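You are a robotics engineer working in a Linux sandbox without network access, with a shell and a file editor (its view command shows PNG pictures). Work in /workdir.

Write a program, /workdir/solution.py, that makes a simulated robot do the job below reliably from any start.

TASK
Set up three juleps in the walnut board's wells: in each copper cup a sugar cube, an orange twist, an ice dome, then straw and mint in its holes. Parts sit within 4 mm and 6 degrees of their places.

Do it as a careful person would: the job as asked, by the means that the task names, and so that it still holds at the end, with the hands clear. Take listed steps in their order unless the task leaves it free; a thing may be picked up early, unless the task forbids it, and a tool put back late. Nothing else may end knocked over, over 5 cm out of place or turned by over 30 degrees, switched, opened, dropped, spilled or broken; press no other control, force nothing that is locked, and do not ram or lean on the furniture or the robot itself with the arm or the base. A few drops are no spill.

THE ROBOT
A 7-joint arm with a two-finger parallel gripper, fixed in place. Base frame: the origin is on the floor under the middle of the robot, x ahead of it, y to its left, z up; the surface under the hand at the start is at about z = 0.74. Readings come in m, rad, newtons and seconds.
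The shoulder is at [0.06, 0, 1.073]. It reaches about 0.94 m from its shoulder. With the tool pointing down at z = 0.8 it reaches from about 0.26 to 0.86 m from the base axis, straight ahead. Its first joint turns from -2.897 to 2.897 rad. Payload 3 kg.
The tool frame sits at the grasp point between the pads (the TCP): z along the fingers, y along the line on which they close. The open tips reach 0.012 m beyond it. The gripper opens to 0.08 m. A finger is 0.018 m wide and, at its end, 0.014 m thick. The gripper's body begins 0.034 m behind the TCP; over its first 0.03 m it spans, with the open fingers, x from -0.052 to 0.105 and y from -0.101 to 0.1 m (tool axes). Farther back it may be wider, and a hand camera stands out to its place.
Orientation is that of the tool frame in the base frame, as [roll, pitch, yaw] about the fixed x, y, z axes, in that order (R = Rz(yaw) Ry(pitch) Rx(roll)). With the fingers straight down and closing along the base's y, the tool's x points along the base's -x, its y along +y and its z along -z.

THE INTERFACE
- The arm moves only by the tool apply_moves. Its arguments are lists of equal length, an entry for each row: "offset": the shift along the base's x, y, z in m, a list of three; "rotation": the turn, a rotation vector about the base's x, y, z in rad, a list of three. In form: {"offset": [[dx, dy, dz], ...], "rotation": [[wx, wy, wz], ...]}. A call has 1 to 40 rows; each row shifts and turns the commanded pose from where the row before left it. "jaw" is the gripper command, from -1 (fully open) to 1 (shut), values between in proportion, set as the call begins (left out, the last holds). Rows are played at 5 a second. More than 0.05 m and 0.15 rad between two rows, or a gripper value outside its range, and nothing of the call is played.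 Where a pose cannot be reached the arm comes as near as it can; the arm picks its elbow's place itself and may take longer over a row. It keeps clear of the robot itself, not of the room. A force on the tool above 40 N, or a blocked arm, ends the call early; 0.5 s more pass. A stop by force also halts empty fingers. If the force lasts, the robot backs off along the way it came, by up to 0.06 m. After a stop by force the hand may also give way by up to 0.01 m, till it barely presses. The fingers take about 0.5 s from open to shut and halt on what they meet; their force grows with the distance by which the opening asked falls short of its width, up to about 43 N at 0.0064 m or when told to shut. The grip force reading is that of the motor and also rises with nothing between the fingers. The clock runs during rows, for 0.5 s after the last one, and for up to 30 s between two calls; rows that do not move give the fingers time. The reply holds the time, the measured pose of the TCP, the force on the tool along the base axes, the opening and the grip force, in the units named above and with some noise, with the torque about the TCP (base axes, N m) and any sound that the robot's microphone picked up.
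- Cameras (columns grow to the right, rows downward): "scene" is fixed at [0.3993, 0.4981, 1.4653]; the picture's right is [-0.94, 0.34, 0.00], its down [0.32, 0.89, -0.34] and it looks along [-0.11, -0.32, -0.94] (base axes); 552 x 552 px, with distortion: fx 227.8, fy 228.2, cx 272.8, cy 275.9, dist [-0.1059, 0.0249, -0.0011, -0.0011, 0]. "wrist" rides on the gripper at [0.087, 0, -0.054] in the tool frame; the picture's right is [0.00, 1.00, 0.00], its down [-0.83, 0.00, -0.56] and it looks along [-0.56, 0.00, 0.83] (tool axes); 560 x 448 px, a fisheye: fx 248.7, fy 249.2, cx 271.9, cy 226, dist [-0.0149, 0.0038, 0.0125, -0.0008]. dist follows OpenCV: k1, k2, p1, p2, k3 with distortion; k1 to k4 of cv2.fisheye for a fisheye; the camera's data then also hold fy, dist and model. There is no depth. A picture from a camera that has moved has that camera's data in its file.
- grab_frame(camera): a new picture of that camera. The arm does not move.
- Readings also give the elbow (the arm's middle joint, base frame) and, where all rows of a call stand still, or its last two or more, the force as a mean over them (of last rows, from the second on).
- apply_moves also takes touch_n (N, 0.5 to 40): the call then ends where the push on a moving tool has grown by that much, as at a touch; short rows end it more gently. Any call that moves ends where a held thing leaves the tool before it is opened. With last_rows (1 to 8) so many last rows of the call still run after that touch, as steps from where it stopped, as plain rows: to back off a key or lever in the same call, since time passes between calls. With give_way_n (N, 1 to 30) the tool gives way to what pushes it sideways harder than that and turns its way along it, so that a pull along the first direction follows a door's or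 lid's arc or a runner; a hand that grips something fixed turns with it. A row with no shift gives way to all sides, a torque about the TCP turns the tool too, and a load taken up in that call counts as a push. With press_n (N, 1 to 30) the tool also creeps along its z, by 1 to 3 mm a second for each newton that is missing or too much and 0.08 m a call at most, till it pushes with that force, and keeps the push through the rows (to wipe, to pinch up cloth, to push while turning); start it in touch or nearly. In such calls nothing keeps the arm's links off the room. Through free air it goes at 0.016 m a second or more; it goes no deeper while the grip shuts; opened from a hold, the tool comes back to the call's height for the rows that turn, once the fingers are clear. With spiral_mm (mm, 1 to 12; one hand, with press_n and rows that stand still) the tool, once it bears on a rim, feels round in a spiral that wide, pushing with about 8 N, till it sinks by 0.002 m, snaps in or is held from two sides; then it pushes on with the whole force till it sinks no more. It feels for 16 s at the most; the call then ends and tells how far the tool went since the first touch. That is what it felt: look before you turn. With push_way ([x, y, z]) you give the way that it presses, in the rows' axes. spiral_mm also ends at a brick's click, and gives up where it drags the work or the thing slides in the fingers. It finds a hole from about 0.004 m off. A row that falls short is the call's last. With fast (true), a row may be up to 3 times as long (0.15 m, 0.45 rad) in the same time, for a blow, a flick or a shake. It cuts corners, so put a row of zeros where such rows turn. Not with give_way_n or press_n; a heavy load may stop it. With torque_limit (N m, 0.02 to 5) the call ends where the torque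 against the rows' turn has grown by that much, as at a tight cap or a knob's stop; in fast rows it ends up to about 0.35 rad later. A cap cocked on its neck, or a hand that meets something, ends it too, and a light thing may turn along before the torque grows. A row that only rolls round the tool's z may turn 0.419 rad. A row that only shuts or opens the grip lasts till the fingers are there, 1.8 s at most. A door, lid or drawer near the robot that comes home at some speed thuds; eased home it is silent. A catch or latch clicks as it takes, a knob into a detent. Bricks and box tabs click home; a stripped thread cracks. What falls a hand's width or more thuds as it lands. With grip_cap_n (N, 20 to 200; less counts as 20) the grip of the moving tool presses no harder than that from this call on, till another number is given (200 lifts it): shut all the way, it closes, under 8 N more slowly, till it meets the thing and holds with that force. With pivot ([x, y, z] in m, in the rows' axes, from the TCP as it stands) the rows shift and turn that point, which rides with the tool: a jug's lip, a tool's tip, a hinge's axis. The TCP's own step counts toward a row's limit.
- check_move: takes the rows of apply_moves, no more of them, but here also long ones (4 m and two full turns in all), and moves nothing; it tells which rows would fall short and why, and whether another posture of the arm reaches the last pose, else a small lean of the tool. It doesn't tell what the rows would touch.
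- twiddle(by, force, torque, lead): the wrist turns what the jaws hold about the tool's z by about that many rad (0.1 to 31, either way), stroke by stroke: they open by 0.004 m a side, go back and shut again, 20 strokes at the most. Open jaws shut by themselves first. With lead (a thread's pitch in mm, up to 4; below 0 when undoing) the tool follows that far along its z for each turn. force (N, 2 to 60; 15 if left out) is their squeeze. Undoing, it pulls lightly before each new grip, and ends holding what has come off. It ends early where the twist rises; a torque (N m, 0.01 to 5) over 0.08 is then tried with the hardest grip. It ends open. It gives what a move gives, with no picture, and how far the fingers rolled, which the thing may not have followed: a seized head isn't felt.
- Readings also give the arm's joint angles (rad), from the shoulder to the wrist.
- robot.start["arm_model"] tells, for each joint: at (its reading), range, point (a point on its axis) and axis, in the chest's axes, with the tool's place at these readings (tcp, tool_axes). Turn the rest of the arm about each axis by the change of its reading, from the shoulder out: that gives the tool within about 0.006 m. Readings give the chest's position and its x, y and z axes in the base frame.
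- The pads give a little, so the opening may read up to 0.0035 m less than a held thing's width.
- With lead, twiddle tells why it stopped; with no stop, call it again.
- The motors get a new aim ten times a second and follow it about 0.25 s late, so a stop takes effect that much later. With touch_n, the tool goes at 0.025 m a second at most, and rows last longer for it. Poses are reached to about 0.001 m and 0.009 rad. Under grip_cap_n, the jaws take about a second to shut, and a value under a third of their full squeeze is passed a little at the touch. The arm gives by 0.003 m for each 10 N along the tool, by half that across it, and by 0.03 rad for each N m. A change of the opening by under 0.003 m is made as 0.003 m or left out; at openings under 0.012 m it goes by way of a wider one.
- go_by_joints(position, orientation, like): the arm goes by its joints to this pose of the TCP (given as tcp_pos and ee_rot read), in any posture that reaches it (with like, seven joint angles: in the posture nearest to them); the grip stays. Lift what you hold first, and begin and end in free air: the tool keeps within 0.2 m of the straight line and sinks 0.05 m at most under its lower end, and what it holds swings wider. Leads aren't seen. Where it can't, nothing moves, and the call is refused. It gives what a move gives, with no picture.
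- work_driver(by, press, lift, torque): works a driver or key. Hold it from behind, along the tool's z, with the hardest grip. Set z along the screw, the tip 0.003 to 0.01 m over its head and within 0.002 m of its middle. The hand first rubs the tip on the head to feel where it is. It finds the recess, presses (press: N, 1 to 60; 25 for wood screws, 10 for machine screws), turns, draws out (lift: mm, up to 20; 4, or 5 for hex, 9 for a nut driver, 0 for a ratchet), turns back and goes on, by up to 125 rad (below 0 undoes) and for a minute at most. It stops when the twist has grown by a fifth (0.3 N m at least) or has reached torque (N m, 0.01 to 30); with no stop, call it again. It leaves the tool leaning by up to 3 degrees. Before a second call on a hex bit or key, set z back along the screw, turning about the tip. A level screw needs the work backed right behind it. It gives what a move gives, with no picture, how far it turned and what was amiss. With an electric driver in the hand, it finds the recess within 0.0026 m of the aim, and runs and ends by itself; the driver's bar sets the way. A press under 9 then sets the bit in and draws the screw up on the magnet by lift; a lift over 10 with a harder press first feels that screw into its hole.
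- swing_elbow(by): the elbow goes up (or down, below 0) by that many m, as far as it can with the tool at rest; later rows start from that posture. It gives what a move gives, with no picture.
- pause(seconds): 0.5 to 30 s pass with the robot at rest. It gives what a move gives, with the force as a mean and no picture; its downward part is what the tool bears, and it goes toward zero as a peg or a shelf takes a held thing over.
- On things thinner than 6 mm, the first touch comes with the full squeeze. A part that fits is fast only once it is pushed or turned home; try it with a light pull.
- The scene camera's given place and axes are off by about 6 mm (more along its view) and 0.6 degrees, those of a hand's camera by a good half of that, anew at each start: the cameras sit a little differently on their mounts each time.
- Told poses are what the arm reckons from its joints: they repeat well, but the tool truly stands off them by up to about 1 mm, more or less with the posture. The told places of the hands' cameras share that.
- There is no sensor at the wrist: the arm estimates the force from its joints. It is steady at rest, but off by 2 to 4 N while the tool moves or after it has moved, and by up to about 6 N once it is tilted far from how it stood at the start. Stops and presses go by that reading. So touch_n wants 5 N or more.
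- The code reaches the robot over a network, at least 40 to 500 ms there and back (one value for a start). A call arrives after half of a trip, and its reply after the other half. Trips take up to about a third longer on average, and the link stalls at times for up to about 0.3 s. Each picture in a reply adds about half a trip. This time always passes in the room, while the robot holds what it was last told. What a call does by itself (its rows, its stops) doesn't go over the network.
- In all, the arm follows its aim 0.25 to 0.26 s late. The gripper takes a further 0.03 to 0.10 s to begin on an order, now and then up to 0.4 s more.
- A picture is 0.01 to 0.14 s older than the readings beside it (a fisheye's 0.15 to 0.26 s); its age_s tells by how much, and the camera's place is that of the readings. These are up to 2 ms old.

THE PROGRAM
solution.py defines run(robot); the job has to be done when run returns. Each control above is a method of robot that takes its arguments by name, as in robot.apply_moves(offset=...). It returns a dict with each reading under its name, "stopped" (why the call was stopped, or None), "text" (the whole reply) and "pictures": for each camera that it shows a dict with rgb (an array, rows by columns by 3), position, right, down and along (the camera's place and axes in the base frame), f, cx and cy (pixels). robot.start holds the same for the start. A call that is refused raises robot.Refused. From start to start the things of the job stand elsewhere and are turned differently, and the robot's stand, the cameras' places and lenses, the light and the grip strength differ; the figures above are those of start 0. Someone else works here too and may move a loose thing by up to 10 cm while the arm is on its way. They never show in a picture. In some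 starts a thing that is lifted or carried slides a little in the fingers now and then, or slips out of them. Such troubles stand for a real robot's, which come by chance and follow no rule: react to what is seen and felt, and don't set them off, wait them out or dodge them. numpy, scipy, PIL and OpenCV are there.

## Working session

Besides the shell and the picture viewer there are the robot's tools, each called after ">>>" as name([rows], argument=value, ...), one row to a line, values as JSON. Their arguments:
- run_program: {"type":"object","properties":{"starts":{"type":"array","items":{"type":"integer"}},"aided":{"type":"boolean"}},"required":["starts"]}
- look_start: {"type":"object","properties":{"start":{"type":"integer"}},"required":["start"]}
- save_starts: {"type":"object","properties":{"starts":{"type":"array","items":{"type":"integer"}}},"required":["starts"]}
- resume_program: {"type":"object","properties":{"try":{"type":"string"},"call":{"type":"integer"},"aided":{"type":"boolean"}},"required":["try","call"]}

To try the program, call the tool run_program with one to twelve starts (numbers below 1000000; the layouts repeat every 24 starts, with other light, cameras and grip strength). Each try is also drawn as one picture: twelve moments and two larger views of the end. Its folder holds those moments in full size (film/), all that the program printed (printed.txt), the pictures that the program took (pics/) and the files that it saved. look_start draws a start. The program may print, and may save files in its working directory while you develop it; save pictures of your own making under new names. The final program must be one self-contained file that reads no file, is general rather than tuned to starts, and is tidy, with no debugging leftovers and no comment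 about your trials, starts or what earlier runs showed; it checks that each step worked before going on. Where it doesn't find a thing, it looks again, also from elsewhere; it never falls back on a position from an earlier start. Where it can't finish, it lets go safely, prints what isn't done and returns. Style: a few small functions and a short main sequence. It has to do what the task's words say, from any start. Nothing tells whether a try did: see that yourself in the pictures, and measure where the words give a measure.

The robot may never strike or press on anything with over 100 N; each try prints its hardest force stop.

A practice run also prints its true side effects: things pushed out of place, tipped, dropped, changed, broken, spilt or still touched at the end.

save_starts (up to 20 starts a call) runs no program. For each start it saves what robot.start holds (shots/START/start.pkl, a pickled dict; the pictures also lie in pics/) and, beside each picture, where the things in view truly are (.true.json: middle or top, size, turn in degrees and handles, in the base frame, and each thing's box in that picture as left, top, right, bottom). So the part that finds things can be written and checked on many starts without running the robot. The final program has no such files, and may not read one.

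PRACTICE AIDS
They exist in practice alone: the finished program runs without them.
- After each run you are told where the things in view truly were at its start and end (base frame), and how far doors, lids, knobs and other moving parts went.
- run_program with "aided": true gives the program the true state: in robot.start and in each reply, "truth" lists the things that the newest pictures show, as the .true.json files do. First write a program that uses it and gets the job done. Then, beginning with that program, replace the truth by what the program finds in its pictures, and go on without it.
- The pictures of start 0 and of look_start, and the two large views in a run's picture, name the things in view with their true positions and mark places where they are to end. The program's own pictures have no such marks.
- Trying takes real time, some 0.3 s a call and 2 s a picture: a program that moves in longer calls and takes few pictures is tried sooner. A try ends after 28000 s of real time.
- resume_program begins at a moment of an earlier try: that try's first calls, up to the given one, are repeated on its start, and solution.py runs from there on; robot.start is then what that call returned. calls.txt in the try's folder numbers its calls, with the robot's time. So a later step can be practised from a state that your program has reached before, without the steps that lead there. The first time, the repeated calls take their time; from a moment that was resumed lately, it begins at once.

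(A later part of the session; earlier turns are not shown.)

View /workdir/v/a.png

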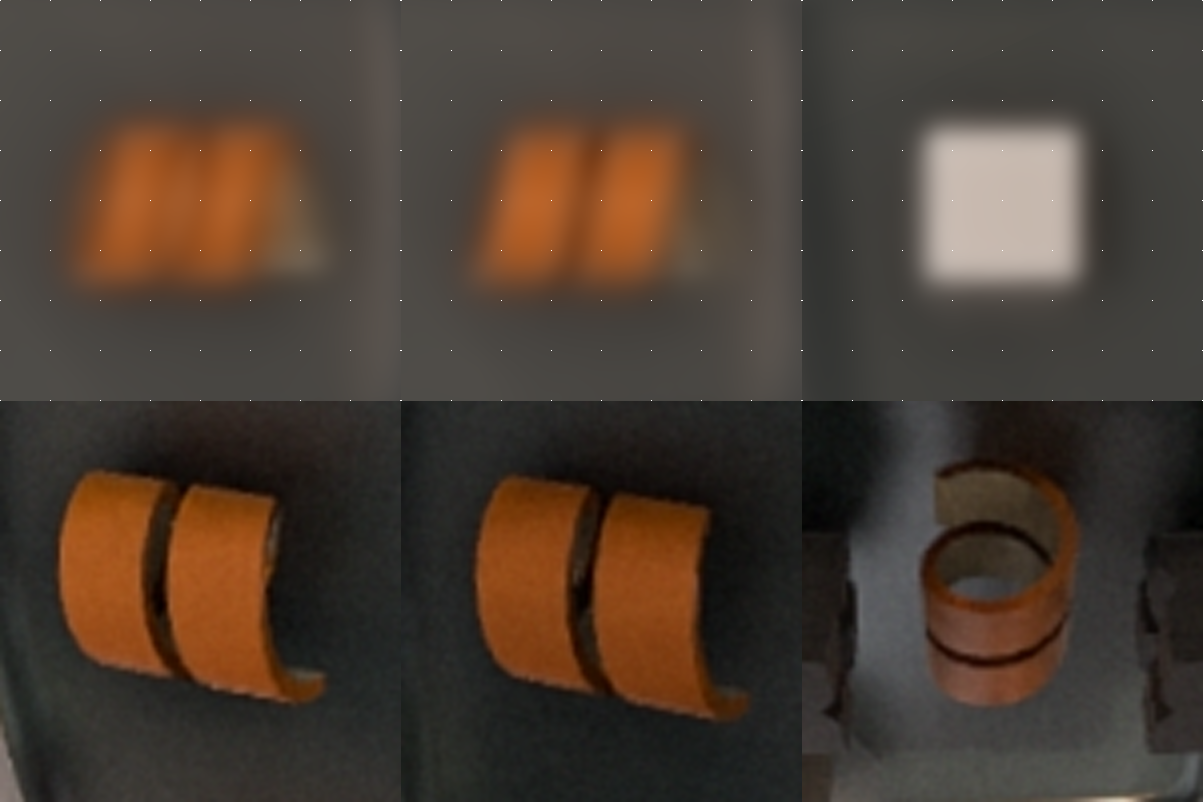

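```bash
cd /workdir && ls -la . src exp data && wc -l src/*.py && cat src/a_geom.py src/b_arm.py
```

```text
.:
total 140
drwxr-xr-x 10 agent agent  4096 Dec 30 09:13 .
drwxr-xr-x 22 root  root   4096 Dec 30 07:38 ..
-rw-r--r--  1 agent agent  1468 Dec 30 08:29 base.py
-rw-r--r--  1 agent agent  1882 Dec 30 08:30 cam.py
drwxr-xr-x  2 agent agent  4096 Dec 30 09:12 data
-rw-r--r--  1 agent agent   946 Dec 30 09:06 dev.py
drwxr-xr-x  2 agent agent  4096 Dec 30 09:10 exp
-rwxr-xr-x  1 agent agent   100 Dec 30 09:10 mk.sh
drwxr-xr-x  2 agent agent  4096 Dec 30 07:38 pics
drwxr-xr-x 50 agent agent  4096 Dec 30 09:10 runs
drwxr-xr-x 26 agent agent  4096 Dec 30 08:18 shots
-rw-r--r--  1 agent agent 35577 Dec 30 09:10 solution.py
drwxr-xr-x  2 agent agent  4096 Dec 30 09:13 src
drwxr-xr-x  3 agent agent  4096 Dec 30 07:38 start0
-rw-r--r--  1 agent agent  7036 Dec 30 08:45 survey_prog.py
-rw-r--r--  1 agent agent   481 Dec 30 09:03 t1.py
-rw-r--r--  1 agent agent   521 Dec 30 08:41 t2.py
-rw-r--r--  1 agent agent   555 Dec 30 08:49 t3.py
-rw-r--r--  1 agent agent   670 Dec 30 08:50 t4.py
-rw-r--r--  1 agent agent  1809 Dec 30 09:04 t5.py
-rw-r--r--  1 agent agent   720 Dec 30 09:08 t6.py
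-rw-r--r--  1 agent agent   677 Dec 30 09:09 t7.py
-rw-r--r--  1 agent agent   752 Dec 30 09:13 t8.py
-rw-r--r--  1 agent agent   830 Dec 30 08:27 tools_show.py
drwxr-xr-x  2 agent agent  4096 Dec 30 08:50 v
-rw-r--r--  1 agent agent   936 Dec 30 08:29 vw.py

data:
total 369500
drwxr-xr-x  2 agent agent     4096 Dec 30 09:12 .
drwxr-xr-x 10 agent agent     4096 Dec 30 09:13 ..
-rw-r--r--  1 agent agent     2396 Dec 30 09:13 mounts.pkl
-rw-r--r--  1 agent agent 10711441 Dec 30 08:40 s0.pkl
-rw-r--r--  1 agent agent 10711441 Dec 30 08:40 s1.pkl
-rw-r--r--  1 agent agent 10711455 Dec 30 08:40 s10.pkl
-rw-r--r--  1 agent agent 10711443 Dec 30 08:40 s11.pkl
-rw-r--r--  1 agent agent 10711440 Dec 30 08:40 s12.pkl
-rw-r--r--  1 agent agent 10711445 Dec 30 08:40 s13.pkl
-rw-r--r--  1 agent agent 10711445 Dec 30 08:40 s14.pkl
-rw-r--r--  1 agent agent 10711441 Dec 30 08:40 s15.pkl
-rw-r--r--  1 agent agent 10711446 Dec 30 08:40 s16.pkl
-rw-r--r--  1 agent agent 10711455 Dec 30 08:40 s17.pkl
-rw-r--r--  1 agent agent 10711451 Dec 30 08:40 s18.pkl
-rw-r--r--  1 agent agent 10711452 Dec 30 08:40 s19.pkl
-rw-r--r--  1 agent agent 10711444 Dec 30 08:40 s2.pkl
-rw-r--r--  1 agent agent 10711454 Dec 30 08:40 s20.pkl
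-rw-r--r--  1 agent agent 10711446 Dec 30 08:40 s21.pkl
-rw-r--r--  1 agent agent 10711443 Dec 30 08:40 s22.pkl
-rw-r--r--  1 agent agent 10711461 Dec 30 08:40 s23.pkl
-rw-r--r--  1 agent agent 10711442 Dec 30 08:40 s3.pkl
-rw-r--r--  1 agent agent 10711437 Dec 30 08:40 s4.pkl
-rw-r--r--  1 agent agent 10711452 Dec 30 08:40 s5.pkl
-rw-r--r--  1 agent agent 30296816 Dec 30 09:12 s51.pkl
-rw-r--r--  1 agent agent 30296816 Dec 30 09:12 s57.pkl
-rw-r--r--  1 agent agent 10711449 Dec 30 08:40 s6.pkl
-rw-r--r--  1 agent agent 30296818 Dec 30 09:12 s64.pkl
-rw-r--r--  1 agent agent 10711455 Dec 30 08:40 s7.pkl
-rw-r--r--  1 agent agent 30296826 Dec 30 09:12 s70.pkl
-rw-r--r--  1 agent agent 10711450 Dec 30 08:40 s8.pkl
-rw-r--r--  1 agent agent 10711442 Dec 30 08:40 s9.pkl

exp:
total 36
drwxr-xr-x  2 agent agent 4096 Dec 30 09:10 .
drwxr-xr-x 10 agent agent 4096 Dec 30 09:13 ..
-rw-r--r--  1 agent agent 1531 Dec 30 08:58 common.py
-rw-r--r--  1 agent agent 3072 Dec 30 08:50 e1.py
-rw-r--r--  1 agent agent  561 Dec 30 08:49 e2.py
-rw-r--r--  1 agent agent 1804 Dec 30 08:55 e3.py
-rw-r--r--  1 agent agent 1252 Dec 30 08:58 e4.py
-rw-r--r--  1 agent agent 1006 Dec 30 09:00 e5.py
-rw-r--r--  1 agent agent 1542 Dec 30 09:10 s1.py

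src:
total 60
drwxr-xr-x  2 agent agent 4096 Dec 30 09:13 .
drwxr-xr-x 10 agent agent 4096 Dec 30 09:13 ..
-rw-r--r--  1 agent agent 2420 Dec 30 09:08 a_geom.py
-rw-r--r--  1 agent agent 4370 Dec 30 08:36 b_arm.py
-rw-r--r--  1 agent agent 6933 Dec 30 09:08 c_pic.py
-rw-r--r--  1 agent agent 4432 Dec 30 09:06 d_cal.py
-rw-r--r--  1 agent agent 8969 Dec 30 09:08 e_find.py
-rw-r--r--  1 agent agent 6911 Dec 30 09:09 f_stick.py
-rw-r--r--  1 agent agent 2830 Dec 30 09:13 g_room.py
   78 src/a_geom.py
   99 src/b_arm.py
  141 src/c_pic.py
   87 src/d_cal.py
  178 src/e_find.py
  127 src/f_stick.py
   46 src/g_room.py
  756 total
import cv2
import numpy as np
from scipy import ndimage
from scipy.optimize import least_squares
from scipy.spatial import cKDTree
from scipy.spatial.transform import Rotation

UP = np.array([0.0, 0.0, 1.0])
TOOL_DOWN = np.diag([-1.0, 1.0, -1.0])
LENS = np.array([0.087, 0.0, -0.054])      # the hand camera's nominal place in the tool frame
PAD = (0.009, 0.0092, 0.0094)              # a finger pad's half width, thickness and reach beyond the TCP
COUNTER = 0.74

BOARD = (0.135, 0.0475, 0.022)             # half length, half width, height
WELL_PITCH, WELL_RADIUS, WELL_DEPTH = 0.088, 0.0264, 0.010
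CUP_HEIGHT, CUP_MOUTH = 0.095, 0.0282
HOLE_HEIGHT, HOLE_OFFSET, HOLE_RADIUS = 0.078, 0.0125, 0.0041
CUBE, TWIST = 0.015, (0.012, 0.0075)        # the cube's side; the twist's half length and radius
STICK = 0.1245                             # the length of a straw and of a mint stalk
STRAW_RADIUS, STEM_RADIUS = 0.0035, 0.0022
TRAY = COUNTER + 0.004                     # the floor of the dish and of the ice pan


# ------------------------------------------------------------------ geometry

def unit(v):
    v = np.asarray(v, float)
    return v / (np.linalg.norm(v, axis=-1, keepdims=True) + 1e-12)


def turn(vector):
    return cv2.Rodrigues(np.asarray(vector, float))[0]


def turn_vector(matrix):
    return Rotation.from_matrix(matrix).as_rotvec()


def wrap(angle, period=2 * np.pi):
    return (angle + period / 2) % period - period / 2


def heading(angle):
    return np.array([np.cos(angle), np.sin(angle), 0.0])


def bearing(v):
    return np.arctan2(v[1], v[0])


def at_height(p, z):
    return np.array([p[0], p[1], z])


def apart(a, b):
    """Distance between two places, seen from above."""
    return np.hypot(a[0] - b[0], a[1] - b[1])


def facing(yaw, tilt=0.0):
    """Tool axes with the fingers down, the camera looking along yaw, and the fingers tilted that way."""
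    return turn(yaw * UP) @ turn([0.0, -tilt, 0.0]) @ TOOL_DOWN


def swing(a, b):
    """The shortest rotation vector that turns direction a into direction b."""
    axis = np.cross(a, b)
    return unit(axis) * np.arctan2(np.linalg.norm(axis), np.dot(a, b))


def ramp(x, low, high):
    """Goes from 0 at low to 1 at high."""
    return np.clip((x - low) / (high - low), 0.0, 1.0)


def circle(count):
    """Level directions all round."""
    return np.array([heading(a) for a in np.arange(count) * 2 * np.pi / count])


# ------------------------------------------------------------------ the arm

class Kinematics:
    """The arm's joints, to tell beforehand which poses it can reach."""

    def __init__(self, start):
        model = start["arm_model"]
        chest = np.array(start["chest position"])
        self.zero = np.array(model["at"])
        self.limits = np.array(model["range"])
        self.points = np.array(model["point"]) + chest
        self.axes = unit(model["axis"])
        self.tcp = np.array(model["tcp"]) + chest
        self.tool = Rotation.from_euler("xyz", start["ee_rot"]).as_matrix()
        self.shoulder = self.points[0]

    def forward(self, q):
        R, t, points, axes = np.eye(3), np.zeros(3), [], []
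        for point, axis, angle in zip(self.points, self.axes, q - self.zero):
            points.append(R @ point + t)
            axes.append(R @ axis)
            R = R @ turn(axis * angle)
            t = points[-1] - R @ point
        return R @ self.tcp + t, R @ self.tool, np.array(points), np.array(axes)

    def azimuth(self, p):
        return bearing(p - self.shoulder)

    def split(self, p, R):
        """A tool orientation as its lean from straight down and a yaw within the last joint's range."""
        lean = swing(-UP, R[:, 2])
        yaw = bearing(-(turn(-lean) @ R)[:, 0])
        middle = self.azimuth(p) - self.limits[6].mean()
        return lean, middle + wrap(yaw - middle)

    def solve(self, p, R, margin=0.1):
        """Elbow-up joint angles for a pose, or None where it lies out of easy reach."""
        low, high = self.limits[:, 0] + margin, self.limits[:, 1] - margin
        low[3] = 0.62
        low[2], high[2] = -0.8, 0.8
        azimuth = self.azimuth(p)
        q = np.array([azimuth, 0.4, 0.0, 1.9, 0.0, 0.8, azimuth - self.split(p, R)[1]])
        for _ in range(60):
            q = np.clip(q, low, high)
            here, axes_now, points, axes = self.forward(q)
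            error = np.r_[p - here, 0.3 * turn_vector(R @ axes_now.T)]
            if np.linalg.norm(error) < 5e-4:
                return q
            J = np.vstack([np.cross(axes, here - points).T, 0.3 * axes.T])
            step = J.T @ np.linalg.solve(J @ J.T + 2e-4 * np.eye(6), error)
            J[:, ((q <= low) & (step < 0)) | ((q >= high) & (step > 0))] = 0.0
            step = J.T @ np.linalg.solve(J @ J.T + 2e-4 * np.eye(6), error)
            q = q + step * min(1.0, 0.4 / (np.abs(step).max() + 1e-9))
        return None


class Arm:
    """Moves the tool to absolute poses and keeps the newest readings."""

    def __init__(self, robot):
        self.robot = robot
        self.joints = Kinematics(robot.start)
        self.read(robot.start)
        self.aim = self.p, self.R

    def read(self, reply):
        self.p = np.array(reply["tcp_pos"])
        self.R = Rotation.from_euler("xyz", reply["ee_rot"]).as_matrix()
        self.force = np.array(reply["contact_force"])
        self.width = reply["grip_width"]
        self.stopped = reply["stopped"]
        self.reply = reply

    def steps(self, start, end, stride):
        """Poses from start to end, near enough to each other to be rows."""
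        (p0, R0), (p1, R1) = start, end
        (lean0, yaw0), (lean1, yaw1) = self.joints.split(p0, R0), self.joints.split(p1, R1)
        angle = np.linalg.norm(lean1 - lean0) + abs(yaw1 - yaw0)
        count = int(np.ceil(max(np.linalg.norm(p1 - p0) / stride, angle / 0.14, 1)))
        return [(p0 + (p1 - p0) * s, turn(lean0 + (lean1 - lean0) * s) @ facing(yaw0 + (yaw1 - yaw0) * s))
                for s in np.arange(1, count + 1) / count]

    def move(self, *poses, stride=0.04, **options):
        """Goes through the poses; tells whether the last one was reached."""
        path = [self.aim]
        for pose in poses:
            path += self.steps(path[-1], pose, stride)
        for first in range(0, len(path) - 1, 40):
            part = path[first:first + 41]
            self.read(self.robot.apply_moves(
                offset=[(b[0] - a[0]).tolist() for a, b in zip(part, part[1:])],
                rotation=[turn_vector(b[1] @ a[1].T).tolist() for a, b in zip(part, part[1:])], **options))
            self.aim = part[-1]
            if self.stopped or np.linalg.norm(self.p - self.aim[0]) > 0.008:
                self.aim = self.p, self.R
                return False
        return True
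```

```bash
cd /workdir && cat src/c_pic.py src/d_cal.py
```

```text
# ------------------------------------------------------------------ pictures

class Picture:
    """A picture of the hand camera, with the mapping between its pixels and the room."""

    def __init__(self, data, tool, width, mount, white):
        self.rgb = np.asarray(data["rgb"], np.float32)
        self.gray = (self.rgb / white).mean(2).astype(np.float32)
        tones = np.log(cv2.GaussianBlur(self.rgb, (0, 0), 0.6) / white + 0.04).astype(np.float32)
        self.light, self.red, self.blue = tones.mean(2), tones[..., 0] - tones[..., 1], tones[..., 2] - tones[..., 1]
        self.tool, self.width = tool, width
        self.told_place = np.array(data["position"], float)
        self.told_axes = Rotation.from_matrix([data["right"], data["down"], data["along"]]).as_matrix()
        self.K = np.array([[data["f"], 0, data["cx"]], [0, data["fy"], data["cy"]], [0, 0, 1.0]])
        self.dist = np.array(data["dist"], float)
        self.remount(mount)
        self.free = self.free_pixels()

    def remount(self, mount):
        """Applies the camera's measured offset from its told place: a turn and a shift in its own axes."""
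        self.axes = turn(mount[:3]) @ self.told_axes
        self.place = self.told_place + mount[3:] @ self.told_axes

    def pixels(self, points):
        v = (points - self.place) @ self.axes.T
        r = np.hypot(v[..., 0], v[..., 1]) + 1e-9
        a = np.arctan2(r, v[..., 2])
        a2, k = a * a, self.dist
        scale = a * (1 + a2 * (k[0] + a2 * (k[1] + a2 * (k[2] + a2 * k[3])))) / r
        scale = np.where(a < 1.4, scale, 10 / r)
        return v[..., :2] * scale[..., None] * self.K.diagonal()[:2] + self.K[:2, 2]

    def own_rays(self, pixels):
        flat = cv2.fisheye.undistortPoints(np.array(pixels, float).reshape(-1, 1, 2), self.K, self.dist)
        return unit(np.c_[flat.reshape(-1, 2), np.ones(len(flat))]).reshape(np.shape(pixels)[:-1] + (3,))

    def rays(self, pixels):
        return self.own_rays(pixels) @ self.axes

    def on_level(self, pixels, z):
        rays = self.rays(pixels)
        return self.place + rays * (z - self.place[2]) / np.minimum(rays[..., 2:], -1e-3)

    def from_tool(self, points):
        return self.tool[0] + np.asarray(points) @ self.tool[1].T

    def cover(self, mask, points):
        """Clears the pixels behind a convex body."""
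        outline = cv2.convexHull(np.round(self.pixels(np.asarray(points))).astype(np.int32))
        cv2.fillConvexPoly(mask, outline, 0)

    def free_pixels(self):
        """The pixels that show the room: inside the lens circle and not hidden by the hand."""
        rows, columns = np.indices(self.rgb.shape[:2])
        radius = np.hypot(columns - self.K[0, 2], rows - self.K[1, 2])
        mask = (radius < 1.08 * self.K[0, 0]).astype(np.uint8)
        edge = self.pixels(self.from_tool([[0.021, y, -0.030] for y in np.linspace(-0.14, 0.14, 29)]))
        mask[rows > np.interp(columns, edge[:, 0], edge[:, 1])] = 0
        for side in (-1, 1):
            for part in ([(0.014, -0.002, 0.016), (-0.012, -0.002, 0.018)],
                         [(-0.004, -0.002, 0.016), (-0.024, 0.002, 0.028), (-0.036, 0.002, 0.028)]):
                self.cover(mask, self.from_tool([[x, side * (self.width / 2 + y), z] for z, *ys in part
                                                 for y in ys for x in (-0.012, 0.012)]))
        mask[[0, -1]] = mask[:, [0, -1]] = 0
        return mask

    def sample(self, image, points):
        """The values of one of this picture's layers where the points show."""
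        return self.at(image, self.pixels(points))

    def view_of(self, points):
        """Where the points show, and how much this picture counts there."""
        pixels, offset = self.pixels(points), self.place - points
        square = (offset ** 2).sum(-1)
        return pixels, self.at(self.free, pixels) * np.maximum(offset[..., 2], 0.0) ** 2 / square ** 2

    @staticmethod
    def at(image, pixels):
        flat = pixels.reshape(-1, 2).astype(np.float32)
        padded = np.resize(flat, (-(-len(flat) // 256), 256, 2))
        values = cv2.remap(image, padded, None, cv2.INTER_LINEAR)
        return values.reshape((-1,) + image.shape[2:])[:len(flat)].reshape(pixels.shape[:-1] + image.shape[2:])


class Grid:
    """Square cells over a patch of the counter."""

    def __init__(self, middle, reach, cell):
        self.cell = cell
        self.size = 2 * int(round(reach / cell)) + 1
        self.corner = np.array(middle[:2]) - cell * (self.size // 2)

    def points(self, z):
        rows, columns = np.indices((self.size, self.size))
        return self.place(np.stack([columns, rows], -1), z)

    def place(self, cells, z):
        flat = self.corner + np.asarray(cells) * self.cell
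        return np.concatenate([flat, np.broadcast_to(z, flat.shape[:-1])[..., None]], -1)

    def cells(self, points):
        return (np.asarray(points)[..., :2] - self.corner) / self.cell

    def mean(self, image, inside, reach, yaw=0.0):
        """The mean of an image round each cell, over the offsets x, y (turned by yaw) where inside(x, y) holds."""
        count = int(reach / self.cell) + 1
        y, x = np.mgrid[-count:count + 1, -count:count + 1] * self.cell
        mask = inside(np.cos(yaw) * x + np.sin(yaw) * y, np.cos(yaw) * y - np.sin(yaw) * x).astype(np.float32)
        return cv2.filter2D(image, -1, mask / mask.sum())

    def ring(self, image, inner, outer):
        return self.mean(image, lambda x, y: (np.hypot(x, y) >= inner) & (np.hypot(x, y) <= outer), outer)

    def box(self, image, yaw, length, width):
        return self.mean(image, lambda x, y: (abs(x) <= length) & (abs(y) <= width), np.hypot(length, width), yaw)

    def best(self, score, yaws, z):
        """The top value, place and yaw of a score that depends on a yaw."""
        scores = np.array([score(yaw) for yaw in yaws])
        k, row, column = np.unravel_index(scores.argmax(), scores.shape)
        return scores.max(), self.place([column, row], z), yaws[k]

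    def peaks(self, score, least, spacing, z):
        """The places of a score's local maxima, the highest first."""
        top = ndimage.maximum_filter(score, int(2 * spacing / self.cell) + 1)
        cells = np.argwhere((score >= top) & (score > least))
        cells = cells[np.argsort(-score[tuple(cells.T)])]
        return [(self.place(cell[::-1], z), score[tuple(cell)]) for cell in cells]


def blend(pictures, layers, points):
    """The mean over the pictures of what their layers show at the points."""
    total = weights = 0.0
    for picture, layer in zip(pictures, layers):
        pixels, weight = picture.view_of(points)
        values = picture.at(layer, pixels)
        total = total + values * (weight[..., None] if layer.ndim == 3 else weight)
        weights = weights + weight
    return (total / ((weights[..., None] if layers[0].ndim == 3 else weights) + 1e-3)).astype(np.float32)


def matched_pixels(pictures):
    """Pixel pairs that show the same spot in two pictures, as (first, second, pixels, pixels)."""
    sift, features, pairs = cv2.SIFT_create(1500, contrastThreshold=0.015), [], []
    for picture in pictures:
        grid = Grid(picture.on_level(picture.K[:2, 2], COUNTER), 0.42, 0.0012)
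        pixels = picture.pixels(grid.points(COUNTER))
        gray = np.uint8(picture.at(picture.rgb.mean(2), pixels))
        mask = cv2.erode(picture.at(picture.free, pixels), np.ones((11, 11)))
        keys, codes = sift.detectAndCompute(gray, mask)
        spots = grid.place(np.reshape([key.pt for key in keys], (-1, 2)) - 0.25, COUNTER)
        features.append((picture.pixels(spots), codes))
    for i, j in zip(*np.triu_indices(len(pictures), 1)):
        if min(len(features[i][0]), len(features[j][0])) > 10:
            matches = cv2.BFMatcher().knnMatch(features[i][1], features[j][1], 2)
            good = np.array([(a.queryIdx, a.trainIdx) for a, b in matches if a.distance < 0.7 * b.distance])
            if len(good) > 10 and np.linalg.norm(pictures[i].place - pictures[j].place) > 0.05:
                pairs.append((pictures[i], pictures[j], features[i][0][good[:, 0]], features[j][0][good[:, 1]]))
    return pairs


def crossing(place_a, rays_a, place_b, rays_b):
    """Where pairs of rays pass each other, and how far apart, as an angle."""
    normal = np.cross(rays_a, rays_b)
    square = (normal ** 2).sum(-1) + 1e-9
    along_a = (np.cross(place_b - place_a, rays_b) * normal).sum(-1) / square
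    along_b = (np.cross(place_b - place_a, rays_a) * normal).sum(-1) / square
    points = (place_a + along_a[..., None] * rays_a + place_b + along_b[..., None] * rays_b) / 2
    return points, ((place_b - place_a) * normal).sum(-1) / np.sqrt(square) / np.hypot(along_a, along_b)


def step_edge(profile):
    """Where a profile rises most steeply, in samples."""
    slope = ndimage.gaussian_filter1d(profile, 3.0, order=1)
    return float(np.argmax(slope))


def pad_marks(pictures):
    """Pixels on the outer edge and on the tip of each finger's dark pad."""
    picture = pictures[0]
    image = np.percentile([p.rgb.mean(2) for p in pictures], 70, axis=0).astype(np.float32)
    span, marks = np.arange(-0.007, 0.007, 0.0001), []
    for side in (-1, 1):
        y, z = np.meshgrid(picture.width / 2 + PAD[1] + span, PAD[2] + span)
        spots = picture.pixels(picture.from_tool(np.stack([0 * y + PAD[0], side * y, z], -1)))
        patch = picture.at(image, spots)
        outer = step_edge(patch[10:45].mean(0))
        inside = max(int(outer) - 35, 15)
        tip = step_edge(patch[:, inside - 15:inside + 15].mean(1))
        marks.append((side, spots[30, int(outer)], spots[int(tip), inside]))
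    return marks


def calibrate(pictures):
    """The camera's offset on its mount, from spots seen in several pictures and from the finger pads."""
    pairs = [(a, a.own_rays(u), b, b.own_rays(v)) for a, b, u, v in matched_pixels(pictures)]
    first, marks = pictures[0], pad_marks(pictures)

    def meetings(mount):
        for picture in pictures:
            picture.remount(mount)
        found = [crossing(a.place, u @ a.axes, b.place, v @ b.axes) for a, u, b, v in pairs]
        return np.vstack([f[0] for f in found]), np.concatenate([f[1] for f in found])

    def on_pad(pixel):
        lens, ray = (first.place - first.tool[0]) @ first.tool[1], first.rays(pixel) @ first.tool[1]
        return lens + ray * (PAD[0] - lens[0]) / ray[0]

    def misfit(mount):
        gaps = meetings(mount)[1][likely]
        pads = [(side * on_pad(outer)[1] - first.width / 2 - PAD[1], on_pad(tip)[2] - PAD[2])
                for side, outer, tip in marks]
        return np.r_[250 * gaps, np.repeat(1000 * np.ravel(pads), 10), mount / 0.02]

    points, gaps = meetings(np.zeros(6))
    likely = (np.abs(gaps) < 0.04) & (np.abs(points[:, 2] - COUNTER - 0.12) < 0.16)
    mount = least_squares(misfit, np.zeros(6), loss="cauchy", f_scale=0.4, x_scale=0.001).x
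    points, gaps = meetings(mount)
    return mount, points[likely & (np.abs(gaps) < 0.002)]


def white_of(frames):
    """The colour of the counter's marble in this light."""
    colours = np.vstack([np.reshape(frame["rgb"], (-1, 3))[::17] for frame in frames]).astype(float)
    level = colours.mean(1)
    return np.median(colours[(level > np.percentile(level, 55)) & (level < np.percentile(level, 90))], axis=0)
```

```bash
cd /workdir && cat src/e_find.py
```

```text
# ------------------------------------------------------------------ finding things

def steepest(profiles, span):
    """Where each profile rises most steeply, and by how much per metre."""
    slope = ndimage.gaussian_filter1d(profiles, 1.5, order=1, mode="nearest") / (span[1] - span[0])
    rows, best = np.arange(len(slope)), np.clip(slope.argmax(1), 1, len(span) - 2)
    before, top, after = slope[rows, best - 1], slope[rows, best], slope[rows, best + 1]
    shift = np.clip(0.5 * (before - after) / np.minimum(before - 2 * top + after, -1e-9), -1, 1)
    return span[best] + shift * (span[1] - span[0]), top


def fit_outline(pictures, outline, guess, slack, reaches=(0.005, 0.0025), shows=None):
    """Fits an outline's figures to dark-to-bright edges; tells the share of the outline that was met.

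    outline(figures) gives level edges as points, each with the direction to its brighter side.
    """
    figures = guess = np.array(guess, float)
    for reach in reaches:
        points, normals = outline(figures)
        span, marks = np.linspace(-reach, reach, 21), []
        for picture in pictures:
            pixels, weight = picture.view_of(points[:, None] + span[:, None] * normals[:, None])
            offset, rise = steepest(picture.at(picture.gray, pixels), span)
            weight = weight.min(1) * (shows(picture, points, normals) if shows else 1.0)
            marks += [np.c_[np.arange(len(points)), np.tile(picture.place, (len(points), 1)),
                            points + offset[:, None] * normals, weight, rise][weight > 0]]
        marks = np.vstack(marks)
        if len(marks) < 12:
            return guess, 0.0
        index, lens, spot, clear = marks[:, 0].astype(int), marks[:, 1:4], marks[:, 4:7], ramp(marks[:, 8], 4, 20)
        weight = marks[:, 7] / marks[:, 7].max()

        def gaps(figures):
            points, normals = (part[index] for part in outline(figures))
            met = lens + (spot - lens) * ((points[:, 2] - lens[:, 2]) / (spot[:, 2] - lens[:, 2]))[:, None]
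            return ((met - points) * normals).sum(1) / 0.0005

        def misfit(figures):
            gap = gaps(figures)
            return np.r_[np.sqrt(weight * clear) * gap / (1 + gap ** 2) ** 0.35, (figures - guess) / slack]

        figures = least_squares(misfit, figures, x_scale=slack, max_nfev=30).x
    return figures, np.average(clear * (np.abs(gaps(figures)) < 2), weights=weight)


def rectangle(half_length, half_width, step):
    """Points round a rectangle, short of its corners, with their outward directions."""
    points, normals = [], []
    for side in (-1, 1):
        for t in np.linspace(-0.75, 0.75, max(int(1.5 * half_length / step), 5)):
            points.append([t * half_length, side * half_width, 0.0])
            normals.append([0.0, side, 0.0])
        for t in np.linspace(-0.75, 0.75, max(int(1.5 * half_width / step), 5)):
            points.append([side * half_length, t * half_width, 0.0])
            normals.append([side, 0.0, 0.0])
    return np.array(points), np.array(normals)


def far_side(picture, points, normals):
    """Tells which edges of a top face stand free against what lies behind them."""
    return ((points - picture.place) * normals).sum(1) > 0.0


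def fit_board(pictures, middle, yaw):
    points, normals = rectangle(BOARD[0], BOARD[1], 0.004)
    sides, ways = len(points), circle(36)
    points = np.vstack([points] + [ways * WELL_RADIUS + [k * WELL_PITCH, 0, 0] for k in (-1, 0, 1)])
    normals = np.vstack([normals, ways, ways, ways])
    well = np.arange(len(points)) >= sides

    def outline(f):
        grown = points + normals * np.where(well, f[4], f[3])[:, None]
        return grown @ turn(f[2] * UP).T + [f[0], f[1], COUNTER + BOARD[2]], normals @ turn(f[2] * UP).T

    f, share = fit_outline(pictures, outline, [*middle[:2], yaw, 0, 0], np.array([0.01, 0.01, 0.1, 1e-4, 1e-4]),
                           (0.008, 0.004, 0.0025), lambda *edge: far_side(*edge) | well)
    return at_height(f, COUNTER), f[2], share, f


def find_board(pictures, middle, reach):
    grid = Grid(middle, reach, 0.003)
    walnut = blend(pictures, [ramp(p.red, 0.07, 0.15) * ramp(p.light, -0.15, -0.35) * ramp(p.blue, -0.42, -0.28)
                              for p in pictures], grid.points(COUNTER + BOARD[2]))
    score, middle, yaw = grid.best(
        lambda yaw: 3 * grid.box(walnut, yaw, *BOARD[:2]) - 2 * grid.box(walnut, yaw, BOARD[0] + 0.01, BOARD[1] + 0.01),
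        np.radians(np.arange(0, 180, 2)), COUNTER)
    return fit_board(pictures, middle, yaw) + (score,)


def fit_cup(pictures, rim):
    ways = circle(48)
    f, share = fit_outline(pictures, lambda f: (f[:3] + ways * f[3], ways), [*rim, CUP_MOUTH],
                           np.array([0.01, 0.01, 0.002, 0.0003]))
    return f, share


def find_cups(pictures, middle, reach, floor=COUNTER):
    grid = Grid(middle, reach, 0.002)
    inside = blend(pictures, [ramp(p.light, -0.7, -1.4) * ramp(p.red - p.blue, 0.0, 0.2) for p in pictures],
                   grid.points(floor + CUP_HEIGHT))
    score = grid.ring(inside, 0.019, 0.026) - grid.ring(inside, 0.030, 0.035)
    return [fit_cup(pictures, rim) + (s,) for rim, s in grid.peaks(score, 0.2, 0.03, floor + CUP_HEIGHT)]


def fit_dome(pictures, middle, yaw):
    ways = np.tile(circle(20), (2, 1))
    side = np.repeat([-1.0, 1.0], 20)

    def outline(f):
        points = np.outer(side * (HOLE_OFFSET + f[5]), [1, 0, 0]) + ways * f[4] - np.outer(0.45 * side * ways[:, 0] * f[4], UP)
        return points @ turn(f[3] * UP).T + f[:3], ways @ turn(f[3] * UP).T

    return fit_outline(pictures, outline, [*middle, yaw, HOLE_RADIUS,0], np.array([0.005, 0.005, 0.002, 0.3, 0.0003,0.0003]),
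                       (0.003, 0.002))


def find_domes(pictures, middle, reach, floor=COUNTER + 0.004):
    grid, z = Grid(middle, reach, 0.0012), floor + HOLE_HEIGHT
    tones = blend(pictures, [np.dstack([p.gray, p.blue - p.red]) for p in pictures], grid.points(z))
    gray, cool = tones[..., 0].copy(), tones[..., 1].copy()
    around = grid.ring(gray, 0.006, 0.009)
    score = (1 - grid.ring(gray, 0.0, 0.0035) / (around + 0.05)) * ramp(around, 0.45, 0.7)
    holes = grid.peaks(score * ramp(grid.ring(cool, 0.006, 0.009), 0.02, 0.1), 0.15, 0.006, z)
    return [fit_dome(pictures, (a + b) / 2, bearing(b - a)) + (min(s,t),) for i, (a, s) in enumerate(holes) for b, t in holes[:i]
            if abs(apart(a, b) - 2 * HOLE_OFFSET) < 0.004]


def fit_cube(pictures, top):
    grid = Grid(top, 0.02, 0.0005)
    gray = blend(pictures, [p.gray for p in pictures], grid.points(top[2]))
    _, top, yaw = grid.best(lambda yaw: grid.box(gray, yaw, CUBE / 2, CUBE / 2) - grid.box(gray, yaw, 0.01, 0.01),
                            np.radians(np.arange(0, 90, 5)), top[2])
    points, normals = rectangle(CUBE / 2, CUBE / 2, 0.001)

    def outline(f):
        return (points + normals * f[4]) @ turn(f[3] * UP).T + f[:3], -normals @ turn(f[3] * UP).T

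    return fit_outline(pictures, outline, [*top, yaw, 0.0], np.array([0.003, 0.003, 0.0005, 0.2, 0.0003]), (0.002, 0.0015),
                       lambda picture, points, normals: np.where(far_side(picture, points, -normals), 1.0, 0.3))


def find_cubes(pictures, middle, reach, floor=TRAY):
    grid = Grid(middle, reach, 0.0012)
    white = blend(pictures, [np.minimum(p.gray, 1.1) * ramp(p.red - p.blue, 0.3, 0.15) for p in pictures],
                  grid.points(floor + CUBE))
    score = grid.ring(white, 0.0, 0.006) - grid.ring(white, 0.012, 0.017)
    return [fit_cube(pictures, top) + (s,) for top, s in grid.peaks(score, 0.2, 0.008, floor + CUBE)]


def peel(picture):
    return ramp(picture.red, 0.15, 0.4) * ramp(picture.blue, -0.15, -0.5)


def fit_twist(pictures, top):
    grid = Grid(top, 0.022, 0.0005)
    orange = blend(pictures, [peel(p) * np.minimum(p.gray / 0.5, 1.2) for p in pictures], grid.points(top[2]))

    def bands(x, y):
        return (abs(y) < 0.0075) & (abs(abs(x + 0.21 * y) - 0.005) < 0.0042)

    def beside(x, y):
        return (abs(y) < 0.011) & (abs(x + 0.21 * y) < 0.013) & ~bands(x, y)

    score, top, yaw = grid.best(lambda yaw: grid.mean(orange, bands, 0.015, yaw) - grid.mean(orange, beside, 0.019, yaw),
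                                np.radians(np.arange(0, 180, 3)), top[2])
    tails = [top + side * turn(yaw * UP) @ [0.011, 0.003, 0.0] - 0.008 * UP for side in (1, -1)]
    pale = blend(pictures, [p.gray * ramp(p.blue, 0.0, -0.15) * (1 - peel(p)) for p in pictures], np.array(tails))
    yaw += np.pi * (pale[1] > pale[0])
    return [*(top + 0.0012 * heading(yaw)), yaw], score


def find_twists(pictures, middle, reach, floor=TRAY):
    grid = Grid(middle, reach, 0.0012)
    orange = blend(pictures, [peel(p) for p in pictures], grid.points(floor + 0.0115))
    score = grid.ring(orange, 0.0, 0.007) - 1.5 * grid.ring(orange, 0.014, 0.018)
    return [fit_twist(pictures, top) + (s,) for top, s in grid.peaks(score, 0.2, 0.008, floor + 0.0115)]
```

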